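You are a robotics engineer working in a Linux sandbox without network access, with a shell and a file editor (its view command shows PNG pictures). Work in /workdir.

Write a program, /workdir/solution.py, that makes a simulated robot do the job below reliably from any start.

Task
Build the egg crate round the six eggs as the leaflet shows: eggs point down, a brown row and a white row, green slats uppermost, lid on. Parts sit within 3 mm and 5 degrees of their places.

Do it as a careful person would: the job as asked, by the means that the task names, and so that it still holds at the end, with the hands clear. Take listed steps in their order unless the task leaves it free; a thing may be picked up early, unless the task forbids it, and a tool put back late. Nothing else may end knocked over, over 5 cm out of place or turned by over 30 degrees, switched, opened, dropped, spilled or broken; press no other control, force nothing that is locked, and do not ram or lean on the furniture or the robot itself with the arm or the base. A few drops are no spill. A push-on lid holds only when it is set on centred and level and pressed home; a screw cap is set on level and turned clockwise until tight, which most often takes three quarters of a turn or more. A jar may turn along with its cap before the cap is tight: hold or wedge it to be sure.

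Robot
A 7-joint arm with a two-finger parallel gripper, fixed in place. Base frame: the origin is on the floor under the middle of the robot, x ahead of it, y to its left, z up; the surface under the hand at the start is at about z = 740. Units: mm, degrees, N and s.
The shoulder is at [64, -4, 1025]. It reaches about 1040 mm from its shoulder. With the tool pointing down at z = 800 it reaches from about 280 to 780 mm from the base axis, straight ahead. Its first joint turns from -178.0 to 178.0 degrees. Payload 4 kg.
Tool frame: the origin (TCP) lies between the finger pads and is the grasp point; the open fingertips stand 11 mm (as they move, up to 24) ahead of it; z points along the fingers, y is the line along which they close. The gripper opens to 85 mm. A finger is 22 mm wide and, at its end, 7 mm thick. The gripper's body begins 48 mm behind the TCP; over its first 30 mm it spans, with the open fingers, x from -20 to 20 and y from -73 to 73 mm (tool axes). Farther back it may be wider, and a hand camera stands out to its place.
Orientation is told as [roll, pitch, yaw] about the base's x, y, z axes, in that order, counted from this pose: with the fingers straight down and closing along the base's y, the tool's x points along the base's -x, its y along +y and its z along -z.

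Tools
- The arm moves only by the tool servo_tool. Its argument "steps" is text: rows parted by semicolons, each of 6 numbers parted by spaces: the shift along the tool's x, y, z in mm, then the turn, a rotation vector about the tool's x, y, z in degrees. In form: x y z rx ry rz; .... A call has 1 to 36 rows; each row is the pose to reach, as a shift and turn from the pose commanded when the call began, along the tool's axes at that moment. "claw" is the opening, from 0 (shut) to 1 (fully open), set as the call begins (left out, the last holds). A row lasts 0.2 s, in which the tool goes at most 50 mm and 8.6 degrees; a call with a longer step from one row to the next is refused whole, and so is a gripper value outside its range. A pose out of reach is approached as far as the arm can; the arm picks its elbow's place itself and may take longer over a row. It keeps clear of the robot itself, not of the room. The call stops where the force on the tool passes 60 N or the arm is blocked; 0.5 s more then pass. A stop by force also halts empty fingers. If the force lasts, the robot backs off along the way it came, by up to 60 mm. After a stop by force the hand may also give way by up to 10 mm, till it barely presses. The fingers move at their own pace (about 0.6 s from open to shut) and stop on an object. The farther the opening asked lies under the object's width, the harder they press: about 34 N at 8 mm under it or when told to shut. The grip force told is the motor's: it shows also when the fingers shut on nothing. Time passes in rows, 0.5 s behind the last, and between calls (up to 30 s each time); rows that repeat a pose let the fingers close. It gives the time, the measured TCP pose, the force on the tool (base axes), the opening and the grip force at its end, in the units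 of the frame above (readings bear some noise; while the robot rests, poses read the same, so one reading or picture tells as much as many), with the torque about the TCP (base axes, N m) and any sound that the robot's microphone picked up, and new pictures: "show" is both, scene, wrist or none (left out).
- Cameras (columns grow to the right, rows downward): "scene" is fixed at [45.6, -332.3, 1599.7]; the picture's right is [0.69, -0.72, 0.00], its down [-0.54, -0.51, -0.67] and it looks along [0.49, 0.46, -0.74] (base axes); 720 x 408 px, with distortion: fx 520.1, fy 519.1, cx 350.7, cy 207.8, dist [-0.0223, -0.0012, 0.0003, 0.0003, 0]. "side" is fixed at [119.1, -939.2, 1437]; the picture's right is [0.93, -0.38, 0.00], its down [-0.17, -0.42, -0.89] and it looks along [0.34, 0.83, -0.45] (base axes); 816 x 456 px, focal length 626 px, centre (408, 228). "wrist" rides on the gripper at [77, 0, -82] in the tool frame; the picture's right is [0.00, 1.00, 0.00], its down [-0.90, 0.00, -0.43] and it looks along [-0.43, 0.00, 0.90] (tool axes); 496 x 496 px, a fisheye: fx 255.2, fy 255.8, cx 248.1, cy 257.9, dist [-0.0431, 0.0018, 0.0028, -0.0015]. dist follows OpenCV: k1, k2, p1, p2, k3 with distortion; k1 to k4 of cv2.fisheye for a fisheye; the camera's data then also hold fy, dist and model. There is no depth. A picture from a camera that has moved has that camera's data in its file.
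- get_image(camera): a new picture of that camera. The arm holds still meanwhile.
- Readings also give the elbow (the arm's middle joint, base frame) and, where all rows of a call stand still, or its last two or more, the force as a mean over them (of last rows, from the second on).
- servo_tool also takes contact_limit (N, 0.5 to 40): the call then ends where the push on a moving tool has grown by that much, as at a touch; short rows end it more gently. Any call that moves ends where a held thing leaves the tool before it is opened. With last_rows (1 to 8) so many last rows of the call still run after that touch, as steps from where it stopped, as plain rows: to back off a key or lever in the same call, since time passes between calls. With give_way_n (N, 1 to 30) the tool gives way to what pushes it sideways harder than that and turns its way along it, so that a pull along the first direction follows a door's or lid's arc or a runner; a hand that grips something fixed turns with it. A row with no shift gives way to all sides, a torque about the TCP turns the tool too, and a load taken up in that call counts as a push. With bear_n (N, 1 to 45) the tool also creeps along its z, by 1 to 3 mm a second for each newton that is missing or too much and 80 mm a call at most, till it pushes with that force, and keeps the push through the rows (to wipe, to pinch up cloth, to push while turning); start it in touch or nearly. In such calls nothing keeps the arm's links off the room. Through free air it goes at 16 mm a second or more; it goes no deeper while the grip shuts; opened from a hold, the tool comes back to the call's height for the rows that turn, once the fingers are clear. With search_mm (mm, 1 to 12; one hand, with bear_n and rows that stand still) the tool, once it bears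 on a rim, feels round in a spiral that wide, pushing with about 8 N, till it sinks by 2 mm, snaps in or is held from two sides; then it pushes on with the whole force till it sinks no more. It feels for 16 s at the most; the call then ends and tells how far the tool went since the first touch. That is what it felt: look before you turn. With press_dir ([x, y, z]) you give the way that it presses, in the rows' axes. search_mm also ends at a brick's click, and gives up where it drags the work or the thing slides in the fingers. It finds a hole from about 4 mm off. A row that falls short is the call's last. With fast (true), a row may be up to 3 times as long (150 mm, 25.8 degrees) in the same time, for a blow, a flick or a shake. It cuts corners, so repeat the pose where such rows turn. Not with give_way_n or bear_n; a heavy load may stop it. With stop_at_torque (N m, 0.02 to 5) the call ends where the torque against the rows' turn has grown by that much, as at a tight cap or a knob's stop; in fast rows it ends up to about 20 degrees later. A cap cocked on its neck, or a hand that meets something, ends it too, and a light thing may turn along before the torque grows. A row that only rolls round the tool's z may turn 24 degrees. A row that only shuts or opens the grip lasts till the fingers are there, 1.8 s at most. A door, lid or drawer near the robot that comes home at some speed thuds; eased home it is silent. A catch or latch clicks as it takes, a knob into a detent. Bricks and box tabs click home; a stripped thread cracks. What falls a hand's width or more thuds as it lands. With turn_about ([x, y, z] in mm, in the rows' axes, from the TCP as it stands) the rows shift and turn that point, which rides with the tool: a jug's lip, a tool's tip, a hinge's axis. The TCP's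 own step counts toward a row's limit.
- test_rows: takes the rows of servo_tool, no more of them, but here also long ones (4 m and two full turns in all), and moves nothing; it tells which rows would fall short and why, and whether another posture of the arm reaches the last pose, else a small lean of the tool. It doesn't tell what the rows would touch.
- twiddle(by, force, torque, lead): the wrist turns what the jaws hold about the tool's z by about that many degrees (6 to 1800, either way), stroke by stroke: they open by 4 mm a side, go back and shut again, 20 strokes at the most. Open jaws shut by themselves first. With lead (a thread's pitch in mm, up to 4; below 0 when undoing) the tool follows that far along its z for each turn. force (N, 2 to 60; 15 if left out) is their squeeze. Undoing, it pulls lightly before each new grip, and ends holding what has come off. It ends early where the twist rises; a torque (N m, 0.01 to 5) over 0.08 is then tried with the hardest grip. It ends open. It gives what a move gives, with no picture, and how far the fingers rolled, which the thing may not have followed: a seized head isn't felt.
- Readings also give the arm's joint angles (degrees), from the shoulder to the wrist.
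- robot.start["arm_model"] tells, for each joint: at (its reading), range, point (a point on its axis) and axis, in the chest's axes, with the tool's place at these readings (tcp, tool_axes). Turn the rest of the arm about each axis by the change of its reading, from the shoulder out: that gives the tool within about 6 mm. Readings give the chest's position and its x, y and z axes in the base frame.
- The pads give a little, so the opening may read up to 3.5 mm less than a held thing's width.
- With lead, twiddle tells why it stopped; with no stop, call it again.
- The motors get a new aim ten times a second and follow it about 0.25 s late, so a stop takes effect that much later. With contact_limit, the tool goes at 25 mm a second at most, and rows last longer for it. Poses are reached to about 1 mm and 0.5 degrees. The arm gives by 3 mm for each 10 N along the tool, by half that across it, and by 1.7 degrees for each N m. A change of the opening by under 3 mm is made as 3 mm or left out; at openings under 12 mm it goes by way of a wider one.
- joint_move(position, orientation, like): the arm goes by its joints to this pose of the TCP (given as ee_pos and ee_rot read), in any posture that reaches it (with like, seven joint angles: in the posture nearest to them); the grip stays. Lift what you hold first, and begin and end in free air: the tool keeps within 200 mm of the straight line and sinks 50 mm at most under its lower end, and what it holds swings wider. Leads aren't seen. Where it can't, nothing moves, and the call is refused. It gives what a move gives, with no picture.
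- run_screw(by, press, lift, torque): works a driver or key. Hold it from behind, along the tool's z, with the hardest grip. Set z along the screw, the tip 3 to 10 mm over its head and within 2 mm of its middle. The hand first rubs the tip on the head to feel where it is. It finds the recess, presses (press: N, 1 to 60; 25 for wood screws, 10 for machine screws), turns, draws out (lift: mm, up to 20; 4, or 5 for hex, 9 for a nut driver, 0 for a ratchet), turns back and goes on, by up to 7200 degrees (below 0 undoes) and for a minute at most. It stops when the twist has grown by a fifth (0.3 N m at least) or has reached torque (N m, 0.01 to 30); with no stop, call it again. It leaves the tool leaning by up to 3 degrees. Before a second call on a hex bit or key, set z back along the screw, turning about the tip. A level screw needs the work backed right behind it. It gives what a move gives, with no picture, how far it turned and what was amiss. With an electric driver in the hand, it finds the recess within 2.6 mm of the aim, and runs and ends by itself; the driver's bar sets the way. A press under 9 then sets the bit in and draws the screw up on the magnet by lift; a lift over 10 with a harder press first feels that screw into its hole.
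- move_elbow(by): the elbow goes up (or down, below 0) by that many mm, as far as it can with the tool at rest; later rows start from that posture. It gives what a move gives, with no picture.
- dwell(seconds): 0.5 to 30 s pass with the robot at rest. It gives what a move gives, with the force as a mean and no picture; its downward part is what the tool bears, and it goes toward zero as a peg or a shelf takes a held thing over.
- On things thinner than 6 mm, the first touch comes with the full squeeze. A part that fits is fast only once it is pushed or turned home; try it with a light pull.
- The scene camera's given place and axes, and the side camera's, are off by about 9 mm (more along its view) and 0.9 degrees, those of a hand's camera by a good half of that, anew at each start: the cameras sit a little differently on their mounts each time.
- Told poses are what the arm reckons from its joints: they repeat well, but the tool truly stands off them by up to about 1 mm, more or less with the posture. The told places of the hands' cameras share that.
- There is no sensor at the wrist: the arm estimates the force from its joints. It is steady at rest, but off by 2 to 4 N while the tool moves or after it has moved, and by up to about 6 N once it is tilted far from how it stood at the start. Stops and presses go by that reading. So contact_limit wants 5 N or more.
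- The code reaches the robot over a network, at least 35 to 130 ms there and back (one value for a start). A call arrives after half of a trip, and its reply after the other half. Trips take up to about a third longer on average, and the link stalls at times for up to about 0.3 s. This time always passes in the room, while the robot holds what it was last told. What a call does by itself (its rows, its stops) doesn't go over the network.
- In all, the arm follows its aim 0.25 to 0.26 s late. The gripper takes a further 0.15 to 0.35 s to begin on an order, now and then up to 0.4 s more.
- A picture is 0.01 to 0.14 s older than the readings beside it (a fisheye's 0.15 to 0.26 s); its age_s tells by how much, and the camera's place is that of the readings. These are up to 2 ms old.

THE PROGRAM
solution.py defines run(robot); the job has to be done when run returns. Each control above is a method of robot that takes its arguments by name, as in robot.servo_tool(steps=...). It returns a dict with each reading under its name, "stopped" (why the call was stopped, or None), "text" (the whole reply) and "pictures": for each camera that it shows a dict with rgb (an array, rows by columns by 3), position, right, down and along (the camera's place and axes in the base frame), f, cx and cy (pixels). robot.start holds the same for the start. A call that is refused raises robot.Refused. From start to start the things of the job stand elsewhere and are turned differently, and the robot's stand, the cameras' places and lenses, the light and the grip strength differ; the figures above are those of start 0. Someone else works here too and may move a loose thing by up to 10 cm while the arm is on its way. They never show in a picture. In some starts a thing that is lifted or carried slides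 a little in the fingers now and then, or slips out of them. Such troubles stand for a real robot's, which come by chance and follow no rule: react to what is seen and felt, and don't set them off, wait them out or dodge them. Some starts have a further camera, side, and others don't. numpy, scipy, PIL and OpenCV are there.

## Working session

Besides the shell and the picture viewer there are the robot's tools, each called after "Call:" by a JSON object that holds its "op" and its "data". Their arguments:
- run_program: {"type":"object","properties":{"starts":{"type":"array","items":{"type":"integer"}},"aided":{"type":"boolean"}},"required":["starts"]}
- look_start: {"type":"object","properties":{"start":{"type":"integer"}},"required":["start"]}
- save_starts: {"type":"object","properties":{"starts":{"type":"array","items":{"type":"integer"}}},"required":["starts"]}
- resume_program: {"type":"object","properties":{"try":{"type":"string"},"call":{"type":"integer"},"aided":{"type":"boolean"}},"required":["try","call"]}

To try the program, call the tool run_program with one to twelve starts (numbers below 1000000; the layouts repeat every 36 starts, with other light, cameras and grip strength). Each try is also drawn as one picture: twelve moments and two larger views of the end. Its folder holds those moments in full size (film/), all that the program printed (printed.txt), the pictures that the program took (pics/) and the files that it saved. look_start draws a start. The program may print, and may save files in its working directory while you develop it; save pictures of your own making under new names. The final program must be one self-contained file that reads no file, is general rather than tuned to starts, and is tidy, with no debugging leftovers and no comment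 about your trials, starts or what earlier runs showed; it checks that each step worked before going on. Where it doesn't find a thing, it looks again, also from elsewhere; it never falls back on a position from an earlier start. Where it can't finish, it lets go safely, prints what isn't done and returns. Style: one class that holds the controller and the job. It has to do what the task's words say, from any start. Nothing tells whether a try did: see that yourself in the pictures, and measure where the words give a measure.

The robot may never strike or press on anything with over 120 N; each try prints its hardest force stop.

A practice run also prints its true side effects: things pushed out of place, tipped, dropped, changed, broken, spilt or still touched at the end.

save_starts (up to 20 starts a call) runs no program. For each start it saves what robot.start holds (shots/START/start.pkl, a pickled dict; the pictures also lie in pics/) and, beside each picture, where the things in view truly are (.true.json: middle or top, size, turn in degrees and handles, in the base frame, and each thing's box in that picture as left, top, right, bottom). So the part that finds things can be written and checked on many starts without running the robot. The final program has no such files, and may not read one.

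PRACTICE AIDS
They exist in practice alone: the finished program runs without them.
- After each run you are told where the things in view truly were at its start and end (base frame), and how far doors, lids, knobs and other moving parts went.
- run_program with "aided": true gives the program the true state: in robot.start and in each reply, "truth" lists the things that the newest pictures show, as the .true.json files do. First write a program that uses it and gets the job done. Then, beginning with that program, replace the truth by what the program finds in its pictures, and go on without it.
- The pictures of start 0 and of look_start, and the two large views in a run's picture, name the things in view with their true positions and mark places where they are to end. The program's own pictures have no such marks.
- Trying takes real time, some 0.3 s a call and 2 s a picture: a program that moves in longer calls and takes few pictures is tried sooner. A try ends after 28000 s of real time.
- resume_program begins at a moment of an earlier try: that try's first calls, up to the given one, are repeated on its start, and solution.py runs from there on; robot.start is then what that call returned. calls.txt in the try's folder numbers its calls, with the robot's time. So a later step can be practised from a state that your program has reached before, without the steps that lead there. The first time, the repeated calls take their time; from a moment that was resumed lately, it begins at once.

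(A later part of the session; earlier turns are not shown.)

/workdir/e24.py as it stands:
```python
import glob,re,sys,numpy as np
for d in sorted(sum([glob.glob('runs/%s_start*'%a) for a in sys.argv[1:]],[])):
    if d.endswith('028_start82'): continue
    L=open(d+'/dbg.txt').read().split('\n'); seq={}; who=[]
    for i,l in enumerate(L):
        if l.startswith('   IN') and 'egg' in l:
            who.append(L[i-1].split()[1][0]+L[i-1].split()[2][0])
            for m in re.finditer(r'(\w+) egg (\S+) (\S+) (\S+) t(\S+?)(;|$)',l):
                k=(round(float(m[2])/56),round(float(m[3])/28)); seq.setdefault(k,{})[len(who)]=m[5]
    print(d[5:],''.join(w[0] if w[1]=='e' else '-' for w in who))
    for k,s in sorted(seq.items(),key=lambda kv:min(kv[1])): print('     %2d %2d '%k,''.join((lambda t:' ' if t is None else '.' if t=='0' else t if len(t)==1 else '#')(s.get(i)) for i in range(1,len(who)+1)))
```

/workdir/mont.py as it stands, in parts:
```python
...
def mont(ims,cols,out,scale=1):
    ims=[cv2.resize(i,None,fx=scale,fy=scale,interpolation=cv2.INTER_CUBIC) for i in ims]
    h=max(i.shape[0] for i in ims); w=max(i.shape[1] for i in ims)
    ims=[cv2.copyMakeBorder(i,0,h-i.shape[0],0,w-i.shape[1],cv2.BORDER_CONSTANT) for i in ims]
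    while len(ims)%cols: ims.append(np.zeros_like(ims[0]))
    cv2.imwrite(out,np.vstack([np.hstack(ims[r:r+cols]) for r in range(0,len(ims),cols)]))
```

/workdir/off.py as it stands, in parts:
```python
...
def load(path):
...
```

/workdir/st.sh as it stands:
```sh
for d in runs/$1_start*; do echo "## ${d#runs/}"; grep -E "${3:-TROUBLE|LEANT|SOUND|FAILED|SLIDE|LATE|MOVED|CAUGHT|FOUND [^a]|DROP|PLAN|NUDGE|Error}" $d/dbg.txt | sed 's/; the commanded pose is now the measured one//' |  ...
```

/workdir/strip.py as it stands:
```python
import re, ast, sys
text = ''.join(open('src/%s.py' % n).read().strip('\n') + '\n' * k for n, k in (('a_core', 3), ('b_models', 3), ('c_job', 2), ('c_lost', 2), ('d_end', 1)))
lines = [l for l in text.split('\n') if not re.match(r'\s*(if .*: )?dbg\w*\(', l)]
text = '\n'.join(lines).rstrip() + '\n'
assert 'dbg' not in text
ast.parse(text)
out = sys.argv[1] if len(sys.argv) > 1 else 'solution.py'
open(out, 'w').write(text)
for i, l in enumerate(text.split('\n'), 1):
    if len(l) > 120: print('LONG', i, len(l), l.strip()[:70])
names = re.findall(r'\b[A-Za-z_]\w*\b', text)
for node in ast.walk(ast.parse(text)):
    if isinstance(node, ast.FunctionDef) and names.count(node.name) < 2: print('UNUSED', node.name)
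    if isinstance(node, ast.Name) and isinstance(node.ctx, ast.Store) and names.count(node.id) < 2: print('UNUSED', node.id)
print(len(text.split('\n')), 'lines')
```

Call:
{"op": "run_program", "data": {"starts": [180,183,186,189,192,195,198,201], "aided": true}}

```text
start 180: the program ran to its end; ended at 835 s after 437 calls; force stops 0; side effects: none; picture: runs/042_start180/film.png
truly, at the start (base frame, mm): egg crate frame middle [651.0, 237.0, 786.0], turned -87.0 degrees; long slat middle [541.0, 463.0, 763.0], turned -88.0 degrees; short slat middle [548.0, 37.0, 763.0], turned -86.0 degrees; long slat middle [585.0, 464.0, 763.0], turned -88.0 degrees; short slat middle [592.0, 41.0, 763.0], turned -86.0 degrees; long slat middle [629.0, 465.0, 763.0], turned -88.0 degrees; short slat middle [636.0, 44.0, 763.0], turned -86.0 degrees; long slat middle [673.0, 466.0, 763.0], turned -88.0 degrees; short slat middle [680.0, 47.0, 763.0], turned -86.0 degrees; long divider middle [717.0, 467.0, 762.0], turned -88.0 degrees; cross divider middle [724.0, 50.0, 762.0], turned -86.0 degrees; cross divider middle [768.0, 53.0, 762.0], turned -86.0 degrees; brown egg middle [502.0, -155.0, 776.0], turned -61.0 degrees; brown egg middle [568.0, -117.0, 776.0], turned -61.0 degrees; brown egg middle [635.0, -80.0, 776.0], turned -61.0 degrees; white egg middle [540.0, -221.0, 776.0], turned -61.0 degrees
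truly, at the end (base frame, mm): egg crate frame middle [652.0, 244.0, 786.0], turned -88.0 degrees; long slat middle [712.0, 246.0, 773.0], turned -88.0 degrees; short slat middle [650.0, 333.0, 773.0], turned -179.0 degrees; long slat middle [592.0, 243.0, 773.0], turned -88.0 degrees; short slat middle [655.0, 156.0, 773.0], turned -178.0 degrees; long slat middle [712.0, 246.0, 803.0], turned -88.0 degrees; short slat middle [650.0, 333.0, 803.0], turned -178.0 degrees; long slat middle [592.0, 243.0, 803.0], turned -88.0 degrees; short slat middle [655.0, 157.0, 803.0], turned -179.0 degrees; long divider middle [652.0, 244.0, 760.0], turned -88.0 degrees; cross divider middle [652.0, 273.0, 760.0], turned -178.0 degrees; cross divider middle [653.0, 217.0, 760.0], turned -179.0 degrees; brown egg middle [623.0, 300.0, 775.0], turned 107.0 degrees; brown egg middle [626.0, 188.0, 775.0], turned 167.0 degrees; brown egg middle [624.0, 244.0, 775.0], turned -103.0 degrees; white egg middle [680.0, 245.0, 775.0], turned -73.0 degrees
The crate is built and its lid is on.

start 183: the program ran to its end; ended at 870 s after 447 calls; force stops 0; side effects: none; picture: runs/042_start183/film.png
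truly, at the start (base frame, mm): egg crate frame middle [655.0, 249.0, 786.0], turned -115.0 degrees; long slat middle [478.0, 475.0, 763.0], turned -89.0 degrees; short slat middle [508.0, 43.0, 763.0], turned -92.0 degrees; long slat middle [522.0, 476.0, 763.0], turned -89.0 degrees; short slat middle [552.0, 41.0, 763.0], turned -92.0 degrees; long slat middle [566.0, 477.0, 763.0], turned -89.0 degrees; short slat middle [596.0, 39.0, 763.0], turned -92.0 degrees; long slat middle [610.0, 478.0, 763.0], turned -89.0 degrees; short slat middle [640.0, 38.0, 763.0], turned -92.0 degrees; long divider middle [654.0, 479.0, 762.0], turned -89.0 degrees; cross divider middle [684.0, 36.0, 762.0], turned -92.0 degrees; cross divider middle [728.0, 34.0, 762.0], turned -92.0 degrees; brown egg middle [642.0, -107.0, 776.0], turned -81.0 degrees; brown egg middle [717.0, -95.0, 776.0], turned -81.0 degrees; brown egg middle [792.0, -83.0, 776.0], turned -81.0 degrees; white egg middle [654.0, -182.0, 776.0], turned -81.0 degrees
truly, at the end (base frame, mm): egg crate frame middle [656.0, 253.0, 786.0], turned -115.0 degrees; long slat middle [710.0, 228.0, 773.0], turned -115.0 degrees; short slat middle [693.0, 333.0, 773.0], turned 155.0 degrees; long slat middle [601.0, 278.0, 773.0], turned -115.0 degrees; short slat middle [618.0, 173.0, 773.0], turned 155.0 degrees; long slat middle [710.0, 227.0, 803.0], turned -115.0 degrees; short slat middle [693.0, 333.0, 803.0], turned 155.0 degrees; long slat middle [601.0, 278.0, 803.0], turned -115.0 degrees; short slat middle [618.0, 173.0, 803.0], turned 155.0 degrees; long divider middle [656.0, 253.0, 760.0], turned -115.0 degrees; cross divider middle [668.0, 278.0, 760.0], turned 155.0 degrees; cross divider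 middle [644.0, 228.0, 760.0], turned 155.0 degrees; brown egg middle [654.0, 316.0, 775.0], turned 50.0 degrees; brown egg middle [607.0, 214.0, 775.0], turned 140.0 degrees; brown egg middle [630.0, 265.0, 775.0], turned -40.0 degrees; white egg middle [705.0, 292.0, 775.0], turned -40.0 degrees
The crate is built and its lid is on.

start 186: the program ran to its end; ended at 880 s after 454 calls; force stops 0; side effects: none; picture: runs/042_start186/film.png
truly, at the start (base frame, mm): egg crate frame middle [665.0, 232.0, 786.0], turned -99.0 degrees; long slat middle [434.0, 455.0, 763.0], turned -85.0 degrees; short slat middle [500.0, 22.0, 763.0], turned -86.0 degrees; long slat middle [477.0, 459.0, 763.0], turned -85.0 degrees; short slat middle [544.0, 26.0, 763.0], turned -86.0 degrees; long slat middle [521.0, 463.0, 763.0], turned -85.0 degrees; short slat middle [588.0, 29.0, 763.0], turned -86.0 degrees; long slat middle [565.0, 466.0, 763.0], turned -85.0 degrees; short slat middle [632.0, 32.0, 763.0], turned -86.0 degrees; long divider middle [609.0, 470.0, 762.0], turned -85.0 degrees; cross divider middle [676.0, 36.0, 762.0], turned -86.0 degrees; cross divider middle [720.0, 39.0, 762.0], turned -86.0 degrees; brown egg middle [555.0, -137.0, 776.0], turned -81.0 degrees; brown egg middle [630.0, -124.0, 776.0], turned -81.0 degrees; brown egg middle [705.0, -112.0, 776.0], turned -81.0 degrees; white egg middle [567.0, -212.0, 776.0], turned -81.0 degrees
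truly, at the end (base frame, mm): egg crate frame middle [670.0, 237.0, 786.0], turned -99.0 degrees; long slat middle [729.0, 227.0, 773.0], turned -99.0 degrees; short slat middle [684.0, 323.0, 773.0], turned 171.0 degrees; long slat middle [610.0, 246.0, 773.0], turned -99.0 degrees; short slat middle [655.0, 150.0, 773.0], turned 170.0 degrees; long slat middle [729.0, 227.0, 803.0], turned -99.0 degrees; short slat middle [684.0, 324.0, 803.0], turned 171.0 degrees; long slat middle [611.0, 246.0, 803.0], turned -99.0 degrees; short slat middle [655.0, 150.0, 803.0], turned 170.0 degrees; long divider middle [670.0, 237.0, 760.0], turned -99.0 degrees; cross divider middle [674.0, 264.0, 760.0], turned 171.0 degrees; cross divider middle [665.0, 209.0, 760.0], turned 171.0 degrees; brown egg middle [633.0, 186.0, 775.0], turned 156.0 degrees; brown egg middle [642.0, 241.0, 775.0], turned -114.0 degrees; brown egg middle [651.0, 296.0, 775.0], turned 66.0 degrees; white egg middle [706.0, 287.0, 775.0], turned -24.0 degrees
The crate is built and its lid is on.

start 189: the program ran to its end; ended at 895 s after 479 calls; force stops 0; side effects: none; picture: runs/042_start189/film.png
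truly, at the start (base frame, mm): egg crate frame middle [631.0, 241.0, 786.0], turned -86.0 degrees; long slat middle [503.0, 485.0, 763.0], turned -94.0 degrees; short slat middle [529.0, 48.0, 763.0], turned -89.0 degrees; long slat middle [547.0, 482.0, 763.0], turned -94.0 degrees; short slat middle [573.0, 49.0, 763.0], turned -89.0 degrees; long slat middle [591.0, 479.0, 763.0], turned -94.0 degrees; short slat middle [617.0, 50.0, 763.0], turned -89.0 degrees; long slat middle [635.0, 476.0, 763.0], turned -94.0 degrees; short slat middle [661.0, 50.0, 763.0], turned -89.0 degrees; long divider middle [679.0, 473.0, 762.0], turned -94.0 degrees; cross divider middle [705.0, 51.0, 762.0], turned -89.0 degrees; cross divider middle [749.0, 52.0, 762.0], turned -89.0 degrees; brown egg middle [508.0, -146.0, 776.0], turned -61.0 degrees; brown egg middle [575.0, -109.0, 776.0], turned -61.0 degrees; brown egg middle [641.0, -72.0, 776.0], turned -61.0 degrees; white egg middle [546.0, -213.0, 776.0], turned -61.0 degrees
truly, at the end (base frame, mm): egg crate frame middle [631.0, 245.0, 786.0], turned -86.0 degrees; long slat middle [691.0, 250.0, 773.0], turned -86.0 degrees; short slat middle [625.0, 333.0, 773.0], turned -176.0 degrees; long slat middle [572.0, 241.0, 773.0], turned -86.0 degrees; short slat middle [637.0, 157.0, 773.0], turned -176.0 degrees; long slat middle [691.0, 249.0, 803.0], turned -86.0 degrees; short slat middle [625.0, 333.0, 803.0], turned -176.0 degrees; long slat middle [571.0, 241.0, 803.0], turned -86.0 degrees; short slat middle [637.0, 157.0, 803.0], turned -177.0 degrees; long divider middle [631.0, 245.0, 760.0], turned -86.0 degrees; cross divider middle [630.0, 273.0, 760.0], turned -176.0 degrees; cross divider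 middle [634.0, 217.0, 760.0], turned -176.0 degrees; brown egg middle [600.0, 299.0, 775.0], turned 109.0 degrees; brown egg middle [603.0, 243.0, 775.0], turned -101.0 degrees; brown egg middle [607.0, 187.0, 775.0], turned 169.0 degrees; white egg middle [655.0, 303.0, 775.0], turned 19.0 degrees
The crate is built and its lid is on.

start 192: the program ran to its end; ended at 996 s after 508 calls; force stops 0; side effects: none; picture: runs/042_start192/film.png
truly, at the start (base frame, mm): egg crate frame middle [631.0, 231.0, 786.0], turned -83.0 degrees; long slat middle [594.0, 451.0, 763.0], turned -85.0 degrees; short slat middle [494.0, 9.0, 763.0], turned -85.0 degrees; long slat middle [637.0, 455.0, 763.0], turned -85.0 degrees; short slat middle [538.0, 13.0, 763.0], turned -85.0 degrees; long slat middle [681.0, 459.0, 763.0], turned -85.0 degrees; short slat middle [582.0, 17.0, 763.0], turned -85.0 degrees; long slat middle [725.0, 464.0, 763.0], turned -85.0 degrees; short slat middle [625.0, 20.0, 763.0], turned -85.0 degrees; long divider middle [769.0, 468.0, 762.0], turned -85.0 degrees; cross divider middle [669.0, 24.0, 762.0], turned -85.0 degrees; cross divider middle [713.0, 28.0, 762.0], turned -85.0 degrees; brown egg middle [545.0, -115.0, 776.0], turned -92.0 degrees; brown egg middle [621.0, -118.0, 776.0], turned -92.0 degrees; brown egg middle [697.0, -120.0, 776.0], turned -92.0 degrees; white egg middle [542.0, -191.0, 776.0], turned -92.0 degrees
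truly, at the end (base frame, mm): egg crate frame middle [636.0, 236.0, 786.0], turned -82.0 degrees; long slat middle [695.0, 245.0, 773.0], turned -82.0 degrees; short slat middle [624.0, 323.0, 773.0], turned -172.0 degrees; long slat middle [576.0, 228.0, 773.0], turned -82.0 degrees; short slat middle [648.0, 149.0, 773.0], turned -172.0 degrees; long slat middle [696.0, 245.0, 803.0], turned -82.0 degrees; short slat middle [624.0, 324.0, 803.0], turned -172.0 degrees; long slat middle [577.0, 228.0, 803.0], turned -82.0 degrees; short slat middle [648.0, 149.0, 803.0], turned -172.0 degrees; long divider middle [636.0, 237.0, 760.0], turned -82.0 degrees; cross divider middle [633.0, 264.0, 760.0], turned -172.0 degrees; cross divider middle [640.0, 209.0, 760.0], turned -172.0 degrees; brown egg middle [600.0, 288.0, 775.0], turned 53.0 degrees; brown egg middle [608.0, 232.0, 775.0], turned -127.0 degrees; brown egg middle [616.0, 177.0, 775.0], turned 143.0 degrees; white egg middle [656.0, 296.0, 775.0], turned -7.0 degrees
The long green slat: it has slipped out of the fingers.
The lid: it is still out of reach.
The crate is built and its lid is on.

start 195: the program ran to its end; ended at 907 s after 463 calls; force stops 0; side effects: none; picture: runs/042_start195/film.png
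truly, at the start (base frame, mm): egg crate frame middle [658.0, 252.0, 786.0], turned -100.0 degrees; long slat middle [521.0, 468.0, 763.0], turned -85.0 degrees; short slat middle [529.0, 44.0, 763.0], turned -85.0 degrees; long slat middle [565.0, 472.0, 763.0], turned -85.0 degrees; short slat middle [573.0, 48.0, 763.0], turned -85.0 degrees; long slat middle [608.0, 476.0, 763.0], turned -85.0 degrees; short slat middle [617.0, 51.0, 763.0], turned -85.0 degrees; long slat middle [652.0, 480.0, 763.0], turned -85.0 degrees; short slat middle [660.0, 55.0, 763.0], turned -85.0 degrees; long divider middle [696.0, 484.0, 762.0], turned -85.0 degrees; cross divider middle [704.0, 58.0, 762.0], turned -85.0 degrees; cross divider middle [748.0, 62.0, 762.0], turned -85.0 degrees; brown egg middle [632.0, -101.0, 776.0], turned -78.0 degrees; brown egg middle [706.0, -86.0, 776.0], turned -78.0 degrees; brown egg middle [780.0, -71.0, 776.0], turned -78.0 degrees; white egg middle [647.0, -176.0, 776.0], turned -78.0 degrees
truly, at the end (base frame, mm): egg crate frame middle [661.0, 256.0, 786.0], turned -101.0 degrees; long slat middle [720.0, 245.0, 773.0], turned -100.0 degrees; short slat middle [677.0, 343.0, 773.0], turned 169.0 degrees; long slat middle [602.0, 267.0, 773.0], turned -101.0 degrees; short slat middle [645.0, 169.0, 773.0], turned 169.0 degrees; long slat middle [719.0, 244.0, 803.0], turned -101.0 degrees; short slat middle [677.0, 342.0, 803.0], turned 170.0 degrees; long slat middle [602.0, 266.0, 803.0], turned -100.0 degrees; short slat middle [645.0, 169.0, 803.0], turned 169.0 degrees; long divider middle [661.0, 256.0, 760.0], turned -101.0 degrees; cross divider middle [666.0, 283.0, 760.0], turned 169.0 degrees; cross divider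 middle [656.0, 228.0, 760.0], turned 170.0 degrees; brown egg middle [643.0, 316.0, 775.0], turned 64.0 degrees; brown egg middle [633.0, 261.0, 775.0], turned -116.0 degrees; brown egg middle [623.0, 206.0, 775.0], turned 154.0 degrees; white egg middle [698.0, 306.0, 775.0], turned -26.0 degrees
The short plain slat: it has slipped out of the fingers.
The crate is built and its lid is on.

start 198: the program ran to its end; ended at 882 s after 467 calls; force stops 0; side effects: none; picture: runs/042_start198/film.png
truly, at the start (base frame, mm): egg crate frame middle [625.0, 229.0, 786.0], turned -95.0 degrees; long slat middle [442.0, 456.0, 763.0], turned -92.0 degrees; short slat middle [540.0, 45.0, 763.0], turned -90.0 degrees; long slat middle [486.0, 454.0, 763.0], turned -92.0 degrees; short slat middle [584.0, 45.0, 763.0], turned -90.0 degrees; long slat middle [530.0, 453.0, 763.0], turned -92.0 degrees; short slat middle [628.0, 45.0, 763.0], turned -90.0 degrees; long slat middle [574.0, 452.0, 763.0], turned -92.0 degrees; short slat middle [672.0, 45.0, 763.0], turned -90.0 degrees; long divider middle [618.0, 450.0, 762.0], turned -92.0 degrees; cross divider middle [716.0, 45.0, 762.0], turned -90.0 degrees; cross divider middle [760.0, 45.0, 762.0], turned -90.0 degrees; brown egg middle [507.0, -103.0, 776.0], turned -81.0 degrees; brown egg middle [582.0, -91.0, 776.0], turned -81.0 degrees; brown egg middle [657.0, -78.0, 776.0], turned -81.0 degrees; white egg middle [519.0, -178.0, 776.0], turned -81.0 degrees
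truly, at the end (base frame, mm): egg crate frame middle [628.0, 234.0, 786.0], turned -96.0 degrees; long slat middle [687.0, 227.0, 773.0], turned -96.0 degrees; short slat middle [637.0, 321.0, 773.0], turned 173.0 degrees; long slat middle [568.0, 240.0, 773.0], turned -96.0 degrees; short slat middle [618.0, 146.0, 773.0], turned 173.0 degrees; long slat middle [688.0, 227.0, 803.0], turned -96.0 degrees; short slat middle [637.0, 321.0, 803.0], turned 174.0 degrees; long slat middle [568.0, 241.0, 803.0], turned -96.0 degrees; short slat middle [618.0, 146.0, 803.0], turned 174.0 degrees; long divider middle [628.0, 233.0, 760.0], turned -96.0 degrees; cross divider middle [630.0, 262.0, 760.0], turned 174.0 degrees; cross divider middle [625.0, 206.0, 760.0], turned 174.0 degrees; brown egg middle [594.0, 181.0, 775.0], turned 159.0 degrees; brown egg middle [600.0, 237.0, 775.0], turned -111.0 degrees; brown egg middle [606.0, 293.0, 775.0], turned 69.0 degrees; white egg middle [662.0, 286.0, 775.0], turned -21.0 degrees
The lid: it has slipped out of the fingers.
The crate is built and its lid is on.

start 201: the program ran to its end; ended at 852 s after 436 calls; force stops 0; side effects: none; picture: runs/042_start201/film.png
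truly, at the start (base frame, mm): egg crate frame middle [679.0, 241.0, 786.0], turned -78.0 degrees; long slat middle [487.0, 478.0, 763.0], turned -94.0 degrees; short slat middle [547.0, 41.0, 763.0], turned -87.0 degrees; long slat middle [531.0, 475.0, 763.0], turned -94.0 degrees; short slat middle [591.0, 43.0, 763.0], turned -87.0 degrees; long slat middle [575.0, 472.0, 763.0], turned -94.0 degrees; short slat middle [635.0, 45.0, 763.0], turned -87.0 degrees; long slat middle [619.0, 469.0, 763.0], turned -94.0 degrees; short slat middle [679.0, 47.0, 763.0], turned -87.0 degrees; long divider middle [663.0, 466.0, 762.0], turned -94.0 degrees; cross divider middle [723.0, 49.0, 762.0], turned -87.0 degrees; cross divider middle [767.0, 51.0, 762.0], turned -87.0 degrees; brown egg middle [561.0, -67.0, 776.0], turned -96.0 degrees; brown egg middle [636.0, -76.0, 776.0], turned -96.0 degrees; brown egg middle [712.0, -84.0, 776.0], turned -96.0 degrees; white egg middle [552.0, -143.0, 776.0], turned -96.0 degrees
truly, at the end (base frame, mm): egg crate frame middle [662.0, 239.0, 786.0], turned -77.0 degrees; long slat middle [720.0, 251.0, 773.0], turned -77.0 degrees; short slat middle [642.0, 324.0, 773.0], turned -168.0 degrees; long slat middle [603.0, 226.0, 773.0], turned -78.0 degrees; short slat middle [681.0, 153.0, 773.0], turned -168.0 degrees; long slat middle [721.0, 251.0, 803.0], turned -77.0 degrees; short slat middle [643.0, 325.0, 803.0], turned -168.0 degrees; long slat middle [603.0, 226.0, 803.0], turned -77.0 degrees; short slat middle [681.0, 153.0, 803.0], turned -168.0 degrees; long divider middle [662.0, 239.0, 760.0], turned -78.0 degrees; cross divider middle [656.0, 266.0, 760.0], turned -167.0 degrees; cross divider middle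 [668.0, 211.0, 760.0], turned -167.0 degrees; brown egg middle [622.0, 287.0, 775.0], turned 58.0 degrees; brown egg middle [634.0, 232.0, 775.0], turned -122.0 degrees; brown egg middle [647.0, 178.0, 775.0], turned 148.0 degrees; white egg middle [677.0, 299.0, 775.0], turned -32.0 degrees
The crate is built and its lid is on.
```

```bash
cd /workdir; sh st.sh 042 170 | head -60; python3 e24.py 042 | cut -c1-160 | head -30
```

```text
## 042_start180
## 042_start183
SLIDE lid (np.float64(-190.0), 0) [562.01 706.67 738.  ] 160.02 20.0
MOVED lid 10.46 [367.96 709.52 737.99] 830.7
## 042_start186
SLIDE lid (np.float64(-90.0), 10) [633.1  697.31 738.81] 176.56 25.0
## 042_start189
## 042_start192
SLIDE long rack [-37.82  -3.71]
TROUBLE long green slat it has slipped out of the fingers 589.6 [643.4, 448.8, 830.4]
FOUND long green slat drop1 0.85/775 [643. 455. 762.] tilt 0 pitch -0 | err [ 0.1  0.8 -0.9] tilt 0 t 608.1
SLIDE lid (np.float64(-230.0), 10) [726.31 706.98 737.98] 172.33 35.0
MOVED lid 18.57 [503.81 712.88 738.81] 924.0
TROUBLE lid it is still out of reach 924.0 [453.1, 643.9, 942.9]
LATE [ 2.63  1.37 -1.06  0.17  0.22  0.29] time_s: 936.0 | ee_pos: [462.4, 641.5, 944.0] | ee_rot: [-0.3, 20.2, -122.2] | ft_force: [0.7, 0.6, -0.5] | torque: [-0.07, 0.0
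SLIDE lid (np.float64(-70.0), 10) [502.95 712.28 738.11] 167.34 15.0
LATE [ 1.99  0.93 -1.33  0.12 -0.07  0.34] time_s: 951.2 | ee_pos: [396.5, 646.9, 943.8] | ee_rot: [-0.3, 19.9, -117.7] | ft_force: [0.7, -0.8, 0.3] | torque: [0.1, 0.15,
## 042_start195
TROUBLE short plain slat it has slipped out of the fingers 558.1 [572.5, 41.9, 828.3]
FOUND short plain slat drop1 0.82/527 [572.  48. 762.] tilt 0 pitch -0 | err [ 0.4  1.  -0.5] tilt 0 t 580.0
SLIDE lid (np.float64(-80.0), 10) [604.07 714.52 738.51] 178.91 25.0
MOVED lid 9.62 [527.68 721.99 738.31] 865.8
## 042_start198
LATE [ 0.48  0.3   2.49 -0.09 -0.1   0.04] time_s: 794.9 | ee_pos: [494.6, 679.9, 821.5] | ee_rot: [0.1, 34.9, -172.7] | ft_force: [0.1, -0.5, -2.1] | torque: [0.05, -0.2
SOUND heard: thud t 806.7
TROUBLE lid it has slipped out of the fingers 806.7 [495.5, 668.8, 889.5]
LATE [-0.5  -1.    2.23 -0.09 -0.15 -0.07] time_s: 819.2 | ee_pos: [517.7, 485.0, 900.1] | ee_rot: [0.1, 14.9, -123.7] | ft_force: [-0.8, -1.6, -0.9] | torque: [0.27, -0.
LATE [-1.1  -0.74  2.7  -0.09 -0.22 -0.07] time_s: 823.1 | ee_pos: [476.2, 620.4, 899.5] | ee_rot: [0.1, 14.8, -123.7] | ft_force: [-0.2, -1.0, -0.9] | torque: [-0.06, -0
FOUND lid drop1 0.64/885 [508. 679. 754.] tilt 1 pitch -1 | err [507.8 678.9 753.9] tilt None t 827.1
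## 042_start201
SLIDE frame [-22.    -5.34]
SLIDE lid (np.float64(-160.0), 10) [663.82 684.42 738.12] 166.2 25.0
MOVED lid 13.27 [509.52 691.25 738.88] 808.6
042_start180 bbbwwwwwbbbbwww--------bbbwww-
     -1 -1  ..............................
      0 -1   1............................
      1 -1    1133333331111...............
      0  1        1.......................
042_start183 bbbwwwbbbbbbwww--------bbbwww-
     -1 -1  ..............................
      0 -1   11222226522222...............
      1 -1    .1111111111113..............
     -1  1     ...........................
042_start186 bbbbbbwwwbbbbwww--------bbbwww-
     -1 -1  8332223344.....................
      0 -1      ...........................
      1 -1       ..........................
     -1  1        .........................
042_start189 bbbbbbwwwwwwwwbbbwww--------bbbwww-
     -1 -1  55.................................
      0 -1     2...............................
      1 -1       ..............................
     -1  1        .............................
042_start192 bbbbwwwbbbwww--------bbbwwwwwwbbbwww-
     -1 -1  .....................................
      0 -1   ....................................
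      1 -1    41.................................
     -1  1      .................................
042_start195 bbbbbwwwbbbbwww--------bbbwww-
     -1 -1  1223333331111114..............
      0 -1   .............................
      1 -1    34..........................
     -1  1       .........................
```

```bash
cd /workdir && cp -r src src_bak12 && python3 strip.py && python3 -m pyflakes solution.py; grep -n -i -E "dbg|truth|open\(|pickle|start [0-9]|trial|aided" solution.py | head; tail -12 solution.py; md5sum solution.py; cp solution.py final_v1.py
```

```text
UNUSED __init__
1835 lines
            self.insist(self.clear_hand, 3)
        except RuntimeError as trouble:
            print(f'The hand could not be cleared: {trouble}.')


def run(robot):
    job = EggCrate(robot)
    try:
        job.build()
        print('The crate is built and its lid is on.')
    except (RuntimeError, ValueError) as trouble:
        job.give_up(trouble)
03172cf2892fd084cefdcd683496afd2  solution.py
python3.13: No module named pyflakes
```

Call:
{"op": "run_program", "data": {"starts": [24,25,26,27,28,29]}}

```text
start 24: the program ran to its end; ended at 850 s after 434 calls; force stops 0; side effects: none; picture: runs/043_start24/film.png
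truly, at the start (base frame, mm): egg crate frame middle [663.0, 225.0, 786.0], turned -90.0 degrees; long slat middle [490.0, 467.0, 763.0], turned -95.0 degrees; short slat middle [540.0, 45.0, 763.0], turned -90.0 degrees; long slat middle [534.0, 463.0, 763.0], turned -95.0 degrees; short slat middle [584.0, 45.0, 763.0], turned -90.0 degrees; long slat middle [578.0, 460.0, 763.0], turned -95.0 degrees; short slat middle [628.0, 45.0, 763.0], turned -90.0 degrees; long slat middle [622.0, 456.0, 763.0], turned -95.0 degrees; short slat middle [672.0, 45.0, 763.0], turned -90.0 degrees; long divider middle [665.0, 452.0, 762.0], turned -95.0 degrees; cross divider middle [716.0, 45.0, 762.0], turned -90.0 degrees; cross divider middle [760.0, 45.0, 762.0], turned -90.0 degrees; brown egg middle [683.0, -73.0, 776.0], turned -110.0 degrees; brown egg middle [755.0, -99.0, 776.0], turned -110.0 degrees; brown egg middle [826.0, -125.0, 776.0], turned -110.0 degrees; white egg middle [657.0, -145.0, 776.0], turned -110.0 degrees
truly, at the end (base frame, mm): egg crate frame middle [666.0, 229.0, 786.0], turned -89.0 degrees; long slat middle [726.0, 229.0, 773.0], turned -89.0 degrees; short slat middle [665.0, 317.0, 773.0], turned -179.0 degrees; long slat middle [605.0, 228.0, 773.0], turned -89.0 degrees; short slat middle [666.0, 141.0, 773.0], turned -180.0 degrees; long slat middle [726.0, 230.0, 803.0], turned -89.0 degrees; short slat middle [665.0, 317.0, 803.0], turned -179.0 degrees; long slat middle [606.0, 228.0, 803.0], turned -89.0 degrees; short slat middle [666.0, 140.0, 803.0], turned -179.0 degrees; long divider middle [665.0, 229.0, 760.0], turned -89.0 degrees; cross divider middle [665.0, 257.0, 760.0], turned -180.0 degrees; cross divider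 middle [665.0, 201.0, 760.0], turned -180.0 degrees; brown egg middle [638.0, 172.0, 775.0], turned 136.0 degrees; brown egg middle [638.0, 228.0, 775.0], turned -134.0 degrees; brown egg middle [637.0, 284.0, 775.0], turned 46.0 degrees; white egg middle [693.0, 285.0, 775.0], turned -44.0 degrees
The crate is built and its lid is on.

start 25: the program ran to its end; ended at 807 s after 421 calls; force stops 0; side effects: none; picture: runs/043_start25/film.png
truly, at the start (base frame, mm): egg crate frame middle [636.0, 250.0, 786.0], turned -89.0 degrees; long slat middle [550.0, 458.0, 763.0], turned -88.0 degrees; short slat middle [519.0, 27.0, 763.0], turned -91.0 degrees; long slat middle [594.0, 460.0, 763.0], turned -88.0 degrees; short slat middle [563.0, 26.0, 763.0], turned -91.0 degrees; long slat middle [638.0, 462.0, 763.0], turned -88.0 degrees; short slat middle [607.0, 25.0, 763.0], turned -91.0 degrees; long slat middle [681.0, 463.0, 763.0], turned -88.0 degrees; short slat middle [651.0, 24.0, 763.0], turned -91.0 degrees; long divider middle [725.0, 465.0, 762.0], turned -88.0 degrees; cross divider middle [695.0, 23.0, 762.0], turned -91.0 degrees; cross divider middle [739.0, 22.0, 762.0], turned -91.0 degrees; brown egg middle [542.0, -101.0, 776.0], turned -111.0 degrees; brown egg middle [613.0, -128.0, 776.0], turned -111.0 degrees; brown egg middle [685.0, -155.0, 776.0], turned -111.0 degrees; white egg middle [516.0, -173.0, 776.0], turned -111.0 degrees
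truly, at the end (base frame, mm): egg crate frame middle [640.0, 255.0, 786.0], turned -89.0 degrees; long slat middle [700.0, 256.0, 773.0], turned -89.0 degrees; short slat middle [638.0, 343.0, 773.0], turned -179.0 degrees; long slat middle [580.0, 254.0, 773.0], turned -89.0 degrees; short slat middle [641.0, 167.0, 773.0], turned -179.0 degrees; long slat middle [700.0, 255.0, 803.0], turned -89.0 degrees; short slat middle [638.0, 343.0, 803.0], turned -179.0 degrees; long slat middle [580.0, 254.0, 803.0], turned -89.0 degrees; short slat middle [641.0, 167.0, 803.0], turned -179.0 degrees; long divider middle [640.0, 255.0, 760.0], turned -89.0 degrees; cross divider middle [640.0, 283.0, 760.0], turned -179.0 degrees; cross divider middle [640.0, 227.0, 760.0], turned -179.0 degrees; brown egg middle [611.0, 310.0, 775.0], turned 46.0 degrees; brown egg middle [612.0, 255.0, 775.0], turned -134.0 degrees; brown egg middle [613.0, 199.0, 775.0], turned 136.0 degrees; white egg middle [667.0, 311.0, 775.0], turned -44.0 degrees
The crate is built and its lid is on.

start 26: the program ran to its end; ended at 963 s after 467 calls; force stops 0; side effects: none; picture: runs/043_start26/film.png
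truly, at the start (base frame, mm): egg crate frame middle [628.0, 242.0, 786.0], turned -95.0 degrees; long slat middle [517.0, 472.0, 763.0], turned -95.0 degrees; short slat middle [551.0, 54.0, 763.0], turned -92.0 degrees; long slat middle [560.0, 468.0, 763.0], turned -95.0 degrees; short slat middle [595.0, 53.0, 763.0], turned -92.0 degrees; long slat middle [604.0, 464.0, 763.0], turned -95.0 degrees; short slat middle [639.0, 51.0, 763.0], turned -92.0 degrees; long slat middle [648.0, 461.0, 763.0], turned -95.0 degrees; short slat middle [683.0, 50.0, 763.0], turned -92.0 degrees; long divider middle [692.0, 457.0, 762.0], turned -95.0 degrees; cross divider middle [727.0, 48.0, 762.0], turned -92.0 degrees; cross divider middle [771.0, 47.0, 762.0], turned -92.0 degrees; brown egg middle [562.0, -81.0, 776.0], turned -84.0 degrees; brown egg middle [637.0, -73.0, 776.0], turned -84.0 degrees; brown egg middle [713.0, -64.0, 776.0], turned -84.0 degrees; white egg middle [570.0, -156.0, 776.0], turned -84.0 degrees
truly, at the end (base frame, mm): egg crate frame middle [631.0, 246.0, 786.0], turned -97.0 degrees; long slat middle [690.0, 238.0, 773.0], turned -98.0 degrees; short slat middle [642.0, 333.0, 773.0], turned 173.0 degrees; long slat middle [572.0, 254.0, 773.0], turned -98.0 degrees; short slat middle [620.0, 158.0, 773.0], turned 173.0 degrees; long slat middle [691.0, 238.0, 803.0], turned -97.0 degrees; short slat middle [642.0, 333.0, 803.0], turned 173.0 degrees; long slat middle [571.0, 254.0, 803.0], turned -97.0 degrees; short slat middle [619.0, 159.0, 803.0], turned 172.0 degrees; long divider middle [631.0, 246.0, 760.0], turned -97.0 degrees; cross divider middle [634.0, 273.0, 760.0], turned 173.0 degrees; cross divider middle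 [628.0, 218.0, 760.0], turned 172.0 degrees; brown egg middle [603.0, 249.0, 775.0], turned -112.0 degrees; brown egg middle [596.0, 194.0, 775.0], turned 128.0 degrees; brown egg middle [610.0, 305.0, 775.0], turned 38.0 degrees; white egg middle [666.0, 298.0, 775.0], turned -22.0 degrees
The crate is built and its lid is on.

start 27: the program ran to its end; ended at 881 s after 440 calls; force stops 0; side effects: none; picture: runs/043_start27/film.png
truly, at the start (base frame, mm): egg crate frame middle [686.0, 231.0, 786.0], turned -90.0 degrees; long slat middle [500.0, 475.0, 763.0], turned -96.0 degrees; short slat middle [530.0, 24.0, 763.0], turned -86.0 degrees; long slat middle [544.0, 470.0, 763.0], turned -96.0 degrees; short slat middle [574.0, 27.0, 763.0], turned -86.0 degrees; long slat middle [588.0, 465.0, 763.0], turned -96.0 degrees; short slat middle [618.0, 30.0, 763.0], turned -86.0 degrees; long slat middle [631.0, 460.0, 763.0], turned -96.0 degrees; short slat middle [662.0, 33.0, 763.0], turned -86.0 degrees; long divider middle [675.0, 455.0, 762.0], turned -96.0 degrees; cross divider middle [705.0, 36.0, 762.0], turned -86.0 degrees; cross divider middle [749.0, 39.0, 762.0], turned -86.0 degrees; brown egg middle [462.0, -139.0, 776.0], turned -73.0 degrees; brown egg middle [535.0, -117.0, 776.0], turned -73.0 degrees; brown egg middle [608.0, -95.0, 776.0], turned -73.0 degrees; white egg middle [484.0, -211.0, 776.0], turned -73.0 degrees
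truly, at the end (base frame, mm): egg crate frame middle [687.0, 234.0, 786.0], turned -91.0 degrees; long slat middle [748.0, 233.0, 773.0], turned -91.0 degrees; short slat middle [689.0, 322.0, 773.0], turned 179.0 degrees; long slat middle [628.0, 235.0, 773.0], turned -91.0 degrees; short slat middle [686.0, 146.0, 773.0], turned 179.0 degrees; long slat middle [748.0, 233.0, 803.0], turned -91.0 degrees; short slat middle [689.0, 322.0, 803.0], turned 179.0 degrees; long slat middle [627.0, 235.0, 803.0], turned -91.0 degrees; short slat middle [686.0, 146.0, 803.0], turned 179.0 degrees; long divider middle [688.0, 234.0, 760.0], turned -91.0 degrees; cross divider middle [688.0, 262.0, 760.0], turned 179.0 degrees; cross divider middle [687.0, 206.0, 760.0], turned 179.0 degrees; brown egg middle [660.0, 290.0, 775.0], turned 74.0 degrees; brown egg middle [659.0, 234.0, 775.0], turned -106.0 degrees; brown egg middle [659.0, 178.0, 775.0], turned 164.0 degrees; white egg middle [716.0, 289.0, 775.0], turned -16.0 degrees
The crate is built and its lid is on.

start 28: the program ran to its end; ended at 843 s after 435 calls; force stops 0; side effects: none; picture: runs/043_start28/film.png
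truly, at the start (base frame, mm): egg crate frame middle [678.0, 233.0, 786.0], turned -80.0 degrees; long slat middle [546.0, 454.0, 763.0], turned -91.0 degrees; short slat middle [508.0, 23.0, 763.0], turned -90.0 degrees; long slat middle [590.0, 453.0, 763.0], turned -91.0 degrees; short slat middle [552.0, 23.0, 763.0], turned -90.0 degrees; long slat middle [634.0, 452.0, 763.0], turned -91.0 degrees; short slat middle [596.0, 23.0, 763.0], turned -90.0 degrees; long slat middle [678.0, 452.0, 763.0], turned -91.0 degrees; short slat middle [640.0, 23.0, 763.0], turned -90.0 degrees; long divider middle [722.0, 451.0, 762.0], turned -91.0 degrees; cross divider middle [684.0, 23.0, 762.0], turned -90.0 degrees; cross divider middle [728.0, 23.0, 762.0], turned -90.0 degrees; brown egg middle [622.0, -114.0, 776.0], turned -80.0 degrees; brown egg middle [697.0, -101.0, 776.0], turned -80.0 degrees; brown egg middle [772.0, -88.0, 776.0], turned -80.0 degrees; white egg middle [635.0, -189.0, 776.0], turned -80.0 degrees
truly, at the end (base frame, mm): egg crate frame middle [664.0, 233.0, 786.0], turned -81.0 degrees; long slat middle [724.0, 243.0, 773.0], turned -81.0 degrees; short slat middle [651.0, 320.0, 773.0], turned -171.0 degrees; long slat middle [605.0, 224.0, 773.0], turned -81.0 degrees; short slat middle [678.0, 146.0, 773.0], turned -171.0 degrees; long slat middle [724.0, 243.0, 803.0], turned -81.0 degrees; short slat middle [651.0, 320.0, 803.0], turned -171.0 degrees; long slat middle [605.0, 225.0, 803.0], turned -81.0 degrees; short slat middle [677.0, 146.0, 803.0], turned -171.0 degrees; long divider middle [665.0, 233.0, 760.0], turned -81.0 degrees; cross divider middle [660.0, 261.0, 760.0], turned -171.0 degrees; cross divider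 middle [669.0, 206.0, 760.0], turned -171.0 degrees; brown egg middle [628.0, 284.0, 775.0], turned 84.0 degrees; brown egg middle [637.0, 229.0, 775.0], turned -96.0 degrees; brown egg middle [645.0, 174.0, 775.0], turned 174.0 degrees; white egg middle [684.0, 293.0, 775.0], turned -6.0 degrees
The crate is built and its lid is on.

start 29: the program ran to its end; ended at 1343 s after 632 calls; force stops 0; side effects: none; picture: runs/043_start29/film.png
truly, at the start (base frame, mm): egg crate frame middle [628.0, 231.0, 786.0], turned -89.0 degrees; long slat middle [488.0, 474.0, 763.0], turned -96.0 degrees; short slat middle [557.0, 48.0, 763.0], turned -92.0 degrees; long slat middle [532.0, 469.0, 763.0], turned -96.0 degrees; short slat middle [601.0, 47.0, 763.0], turned -92.0 degrees; long slat middle [576.0, 465.0, 763.0], turned -96.0 degrees; short slat middle [645.0, 45.0, 763.0], turned -92.0 degrees; long slat middle [620.0, 460.0, 763.0], turned -96.0 degrees; short slat middle [689.0, 44.0, 763.0], turned -92.0 degrees; long divider middle [663.0, 455.0, 762.0], turned -96.0 degrees; cross divider middle [733.0, 42.0, 762.0], turned -92.0 degrees; cross divider middle [777.0, 41.0, 762.0], turned -92.0 degrees; brown egg middle [593.0, -109.0, 776.0], turned -76.0 degrees; brown egg middle [667.0, -91.0, 776.0], turned -76.0 degrees; brown egg middle [741.0, -72.0, 776.0], turned -76.0 degrees; white egg middle [611.0, -183.0, 776.0], turned -76.0 degrees
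truly, at the end (base frame, mm): egg crate frame middle [630.0, 238.0, 786.0], turned -89.0 degrees; long slat middle [690.0, 238.0, 773.0], turned -89.0 degrees; short slat middle [629.0, 325.0, 773.0], turned -179.0 degrees; long slat middle [570.0, 237.0, 773.0], turned -89.0 degrees; short slat middle [631.0, 150.0, 773.0], turned -179.0 degrees; long slat middle [690.0, 239.0, 803.0], turned -89.0 degrees; short slat middle [629.0, 326.0, 803.0], turned -179.0 degrees; long slat middle [570.0, 236.0, 803.0], turned -89.0 degrees; short slat middle [632.0, 149.0, 803.0], turned -179.0 degrees; long divider middle [630.0, 238.0, 760.0], turned -89.0 degrees; cross divider middle [630.0, 266.0, 760.0], turned -179.0 degrees; cross divider middle [631.0, 209.0, 760.0], turned -179.0 degrees; brown egg middle [601.0, 293.0, 775.0], turned 76.0 degrees; brown egg middle [602.0, 237.0, 775.0], turned -104.0 degrees; brown egg middle [603.0, 181.0, 775.0], turned 166.0 degrees; white egg middle [657.0, 294.0, 775.0], turned -14.0 degrees
The long plain slat: it does not sit at its place.
Trying again, since it has slipped out of the fingers.
Trying again, since it is not where it lay.
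The crate is built and its lid is on.
```

```bash
cd /workdir; ls runs/043_start29 runs/043_start29/film; python3 -c "
import cv2,glob
for f in sorted(glob.glob('runs/043_start29/film/*'))[-3:]+['runs/043_start29/film.png']: print(f,cv2.imread(f).shape)"; tail -5 runs/043_start29/calls.txt | cut -c1-200
```

```text
runs/043_start29:
calls.txt
film
film.png
pics
printed.txt
solution.py

runs/043_start29/film:
00_0s.png
01_54s.png
02_105s.png
03_136s.png
04_196s.png
05_281s.png
06_403s.png
07_603s.png
08_855s.png
09_1024s.png
10_1204s.png
11_1343s.png
runs/043_start29/film/09_1024s.png (400, 640, 3)
runs/043_start29/film/10_1204s.png (400, 640, 3)
runs/043_start29/film/11_1343s.png (400, 640, 3)
runs/043_start29/film.png (1000, 1280, 3)
628 1333.5 s servo_tool
629 1336.4 s servo_tool
630 1338.8 s servo_tool
631 1342.5 s servo_tool
632 1342.6 s get_image
```

View /workdir/runs/043_start29/film.png

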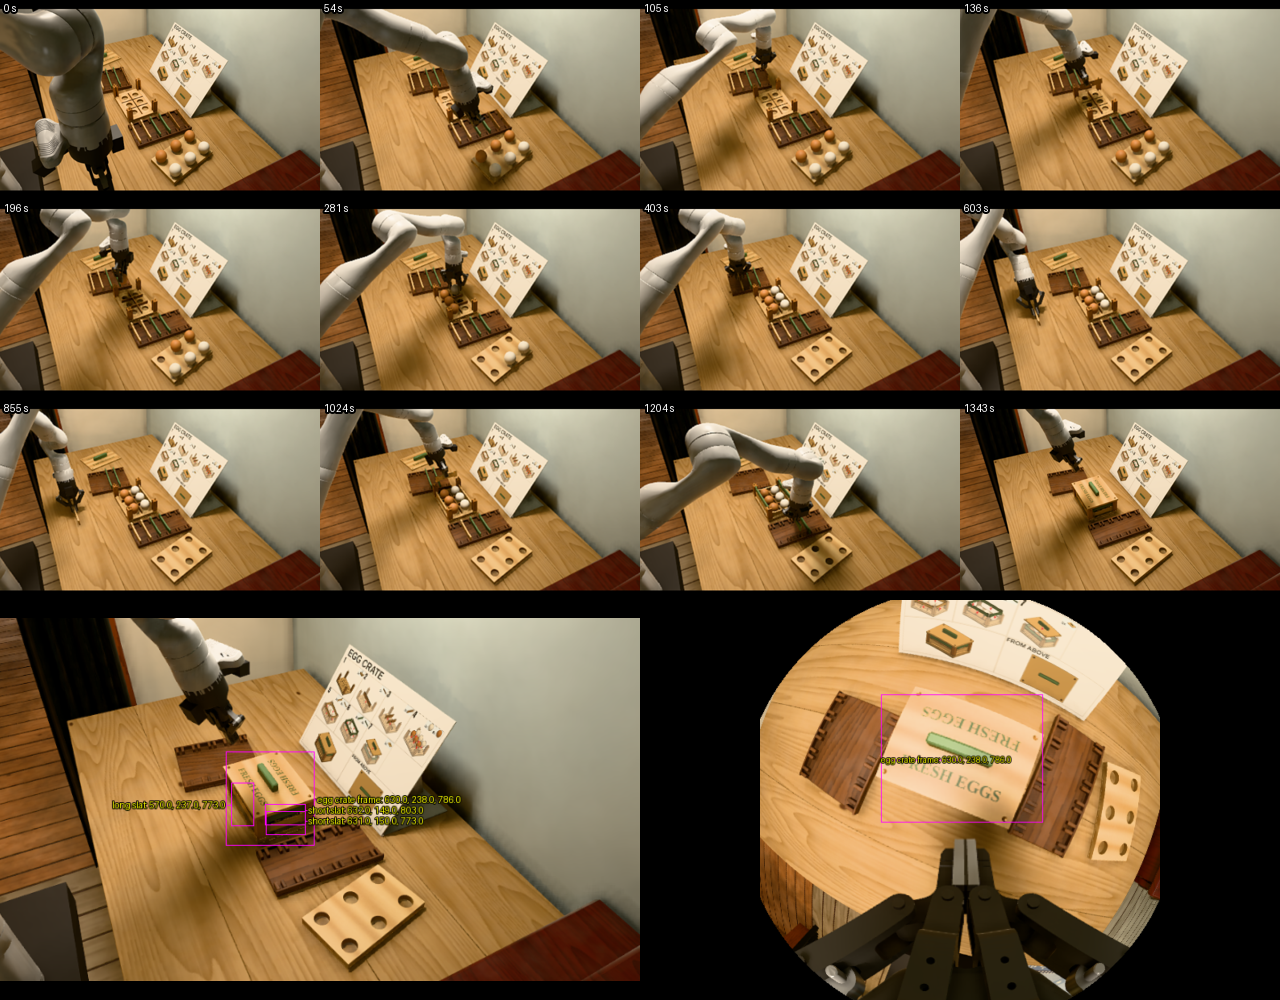

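```bash
cd /workdir && cat mont.py | head -20; python3 - <<'E'
import json,glob
fs=sorted(glob.glob('runs/043_start29/pics/*wrist.json'))
print(len(fs)); print(json.load(open(fs[60])).keys())
T=[float(l.split()[1]) for l in open('runs/043_start29/calls.txt') if 'get_image' in l]
for i,f in enumerate(fs[1:]):
    if 390<T[i]<640: print(f[-14:-11],T[i],[round(x) for x in json.load(open(f))['position']],end=' | ')
E
```

```text
import sys,pickle,cv2,numpy as np
def mont(ims,cols,out,scale=1):
    ims=[cv2.resize(i,None,fx=scale,fy=scale,interpolation=cv2.INTER_CUBIC) for i in ims]
    h=max(i.shape[0] for i in ims); w=max(i.shape[1] for i in ims)
    ims=[cv2.copyMakeBorder(i,0,h-i.shape[0],0,w-i.shape[1],cv2.BORDER_CONSTANT) for i in ims]
    while len(ims)%cols: ims.append(np.zeros_like(ims[0]))
    cv2.imwrite(out,np.vstack([np.hstack(ims[r:r+cols]) for r in range(0,len(ims),cols)]))
160
dict_keys(['position', 'right', 'down', 'along', 'f', 'cx', 'cy', 'fy', 'dist', 'model', 'age_s'])
254 398.4 [620, 252, 966] | 256 402.2 [537, 516, 927] | 262 408.7 [537, 516, 932] | 264 412.2 [567, 280, 979] | 269 418.2 [567, 280, 966] | 278 442.9 [640, 254, 966] | 285 453.6 [588, 214, 1083] | 287 456.1 [557, 431, 1068] | 289 459.4 [530, 93, 1001] | 291 461.3 [565, 231, 1001] | 293 463.1 [437, 293, 1001] | 300 506.0 [566, 322, 908] | 319 537.0 [374, 154, 1000] | 321 539.1 [359, 296, 1000] | 323 540.9 [217, 309, 1000] | 330 584.8 [362, 412, 826] | 349 616.5 [373, 156, 1001] | 351 618.4 [359, 297, 1001] | 353 620.2 [217, 311, 1001] | 
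```

```bash
cd /workdir && python3 - <<'E'
from mont import *
ims=[cv2.imread('runs/043_start29/pics/%d_wrist.png'%n) for n in (262,264,269,278,291,300)]
mont(ims,3,'v/m.png',1)
E
sed -n 266,280p runs/043_start29/calls.txt | cut -c1-100
```

```text
266 510.1 s servo_tool
267 511.8 s servo_tool
268 513.4 s servo_tool
269 517.1 s servo_tool
270 520.4 s servo_tool
271 521.4 s servo_tool
272 522.6 s servo_tool
273 524.0 s servo_tool
274 525.1 s servo_tool
275 526.5 s servo_tool
276 528.2 s servo_tool
277 529.8 s servo_tool
278 532.9 s joint_move
279 534.2 s servo_tool
280 537.0 s servo_tool
```

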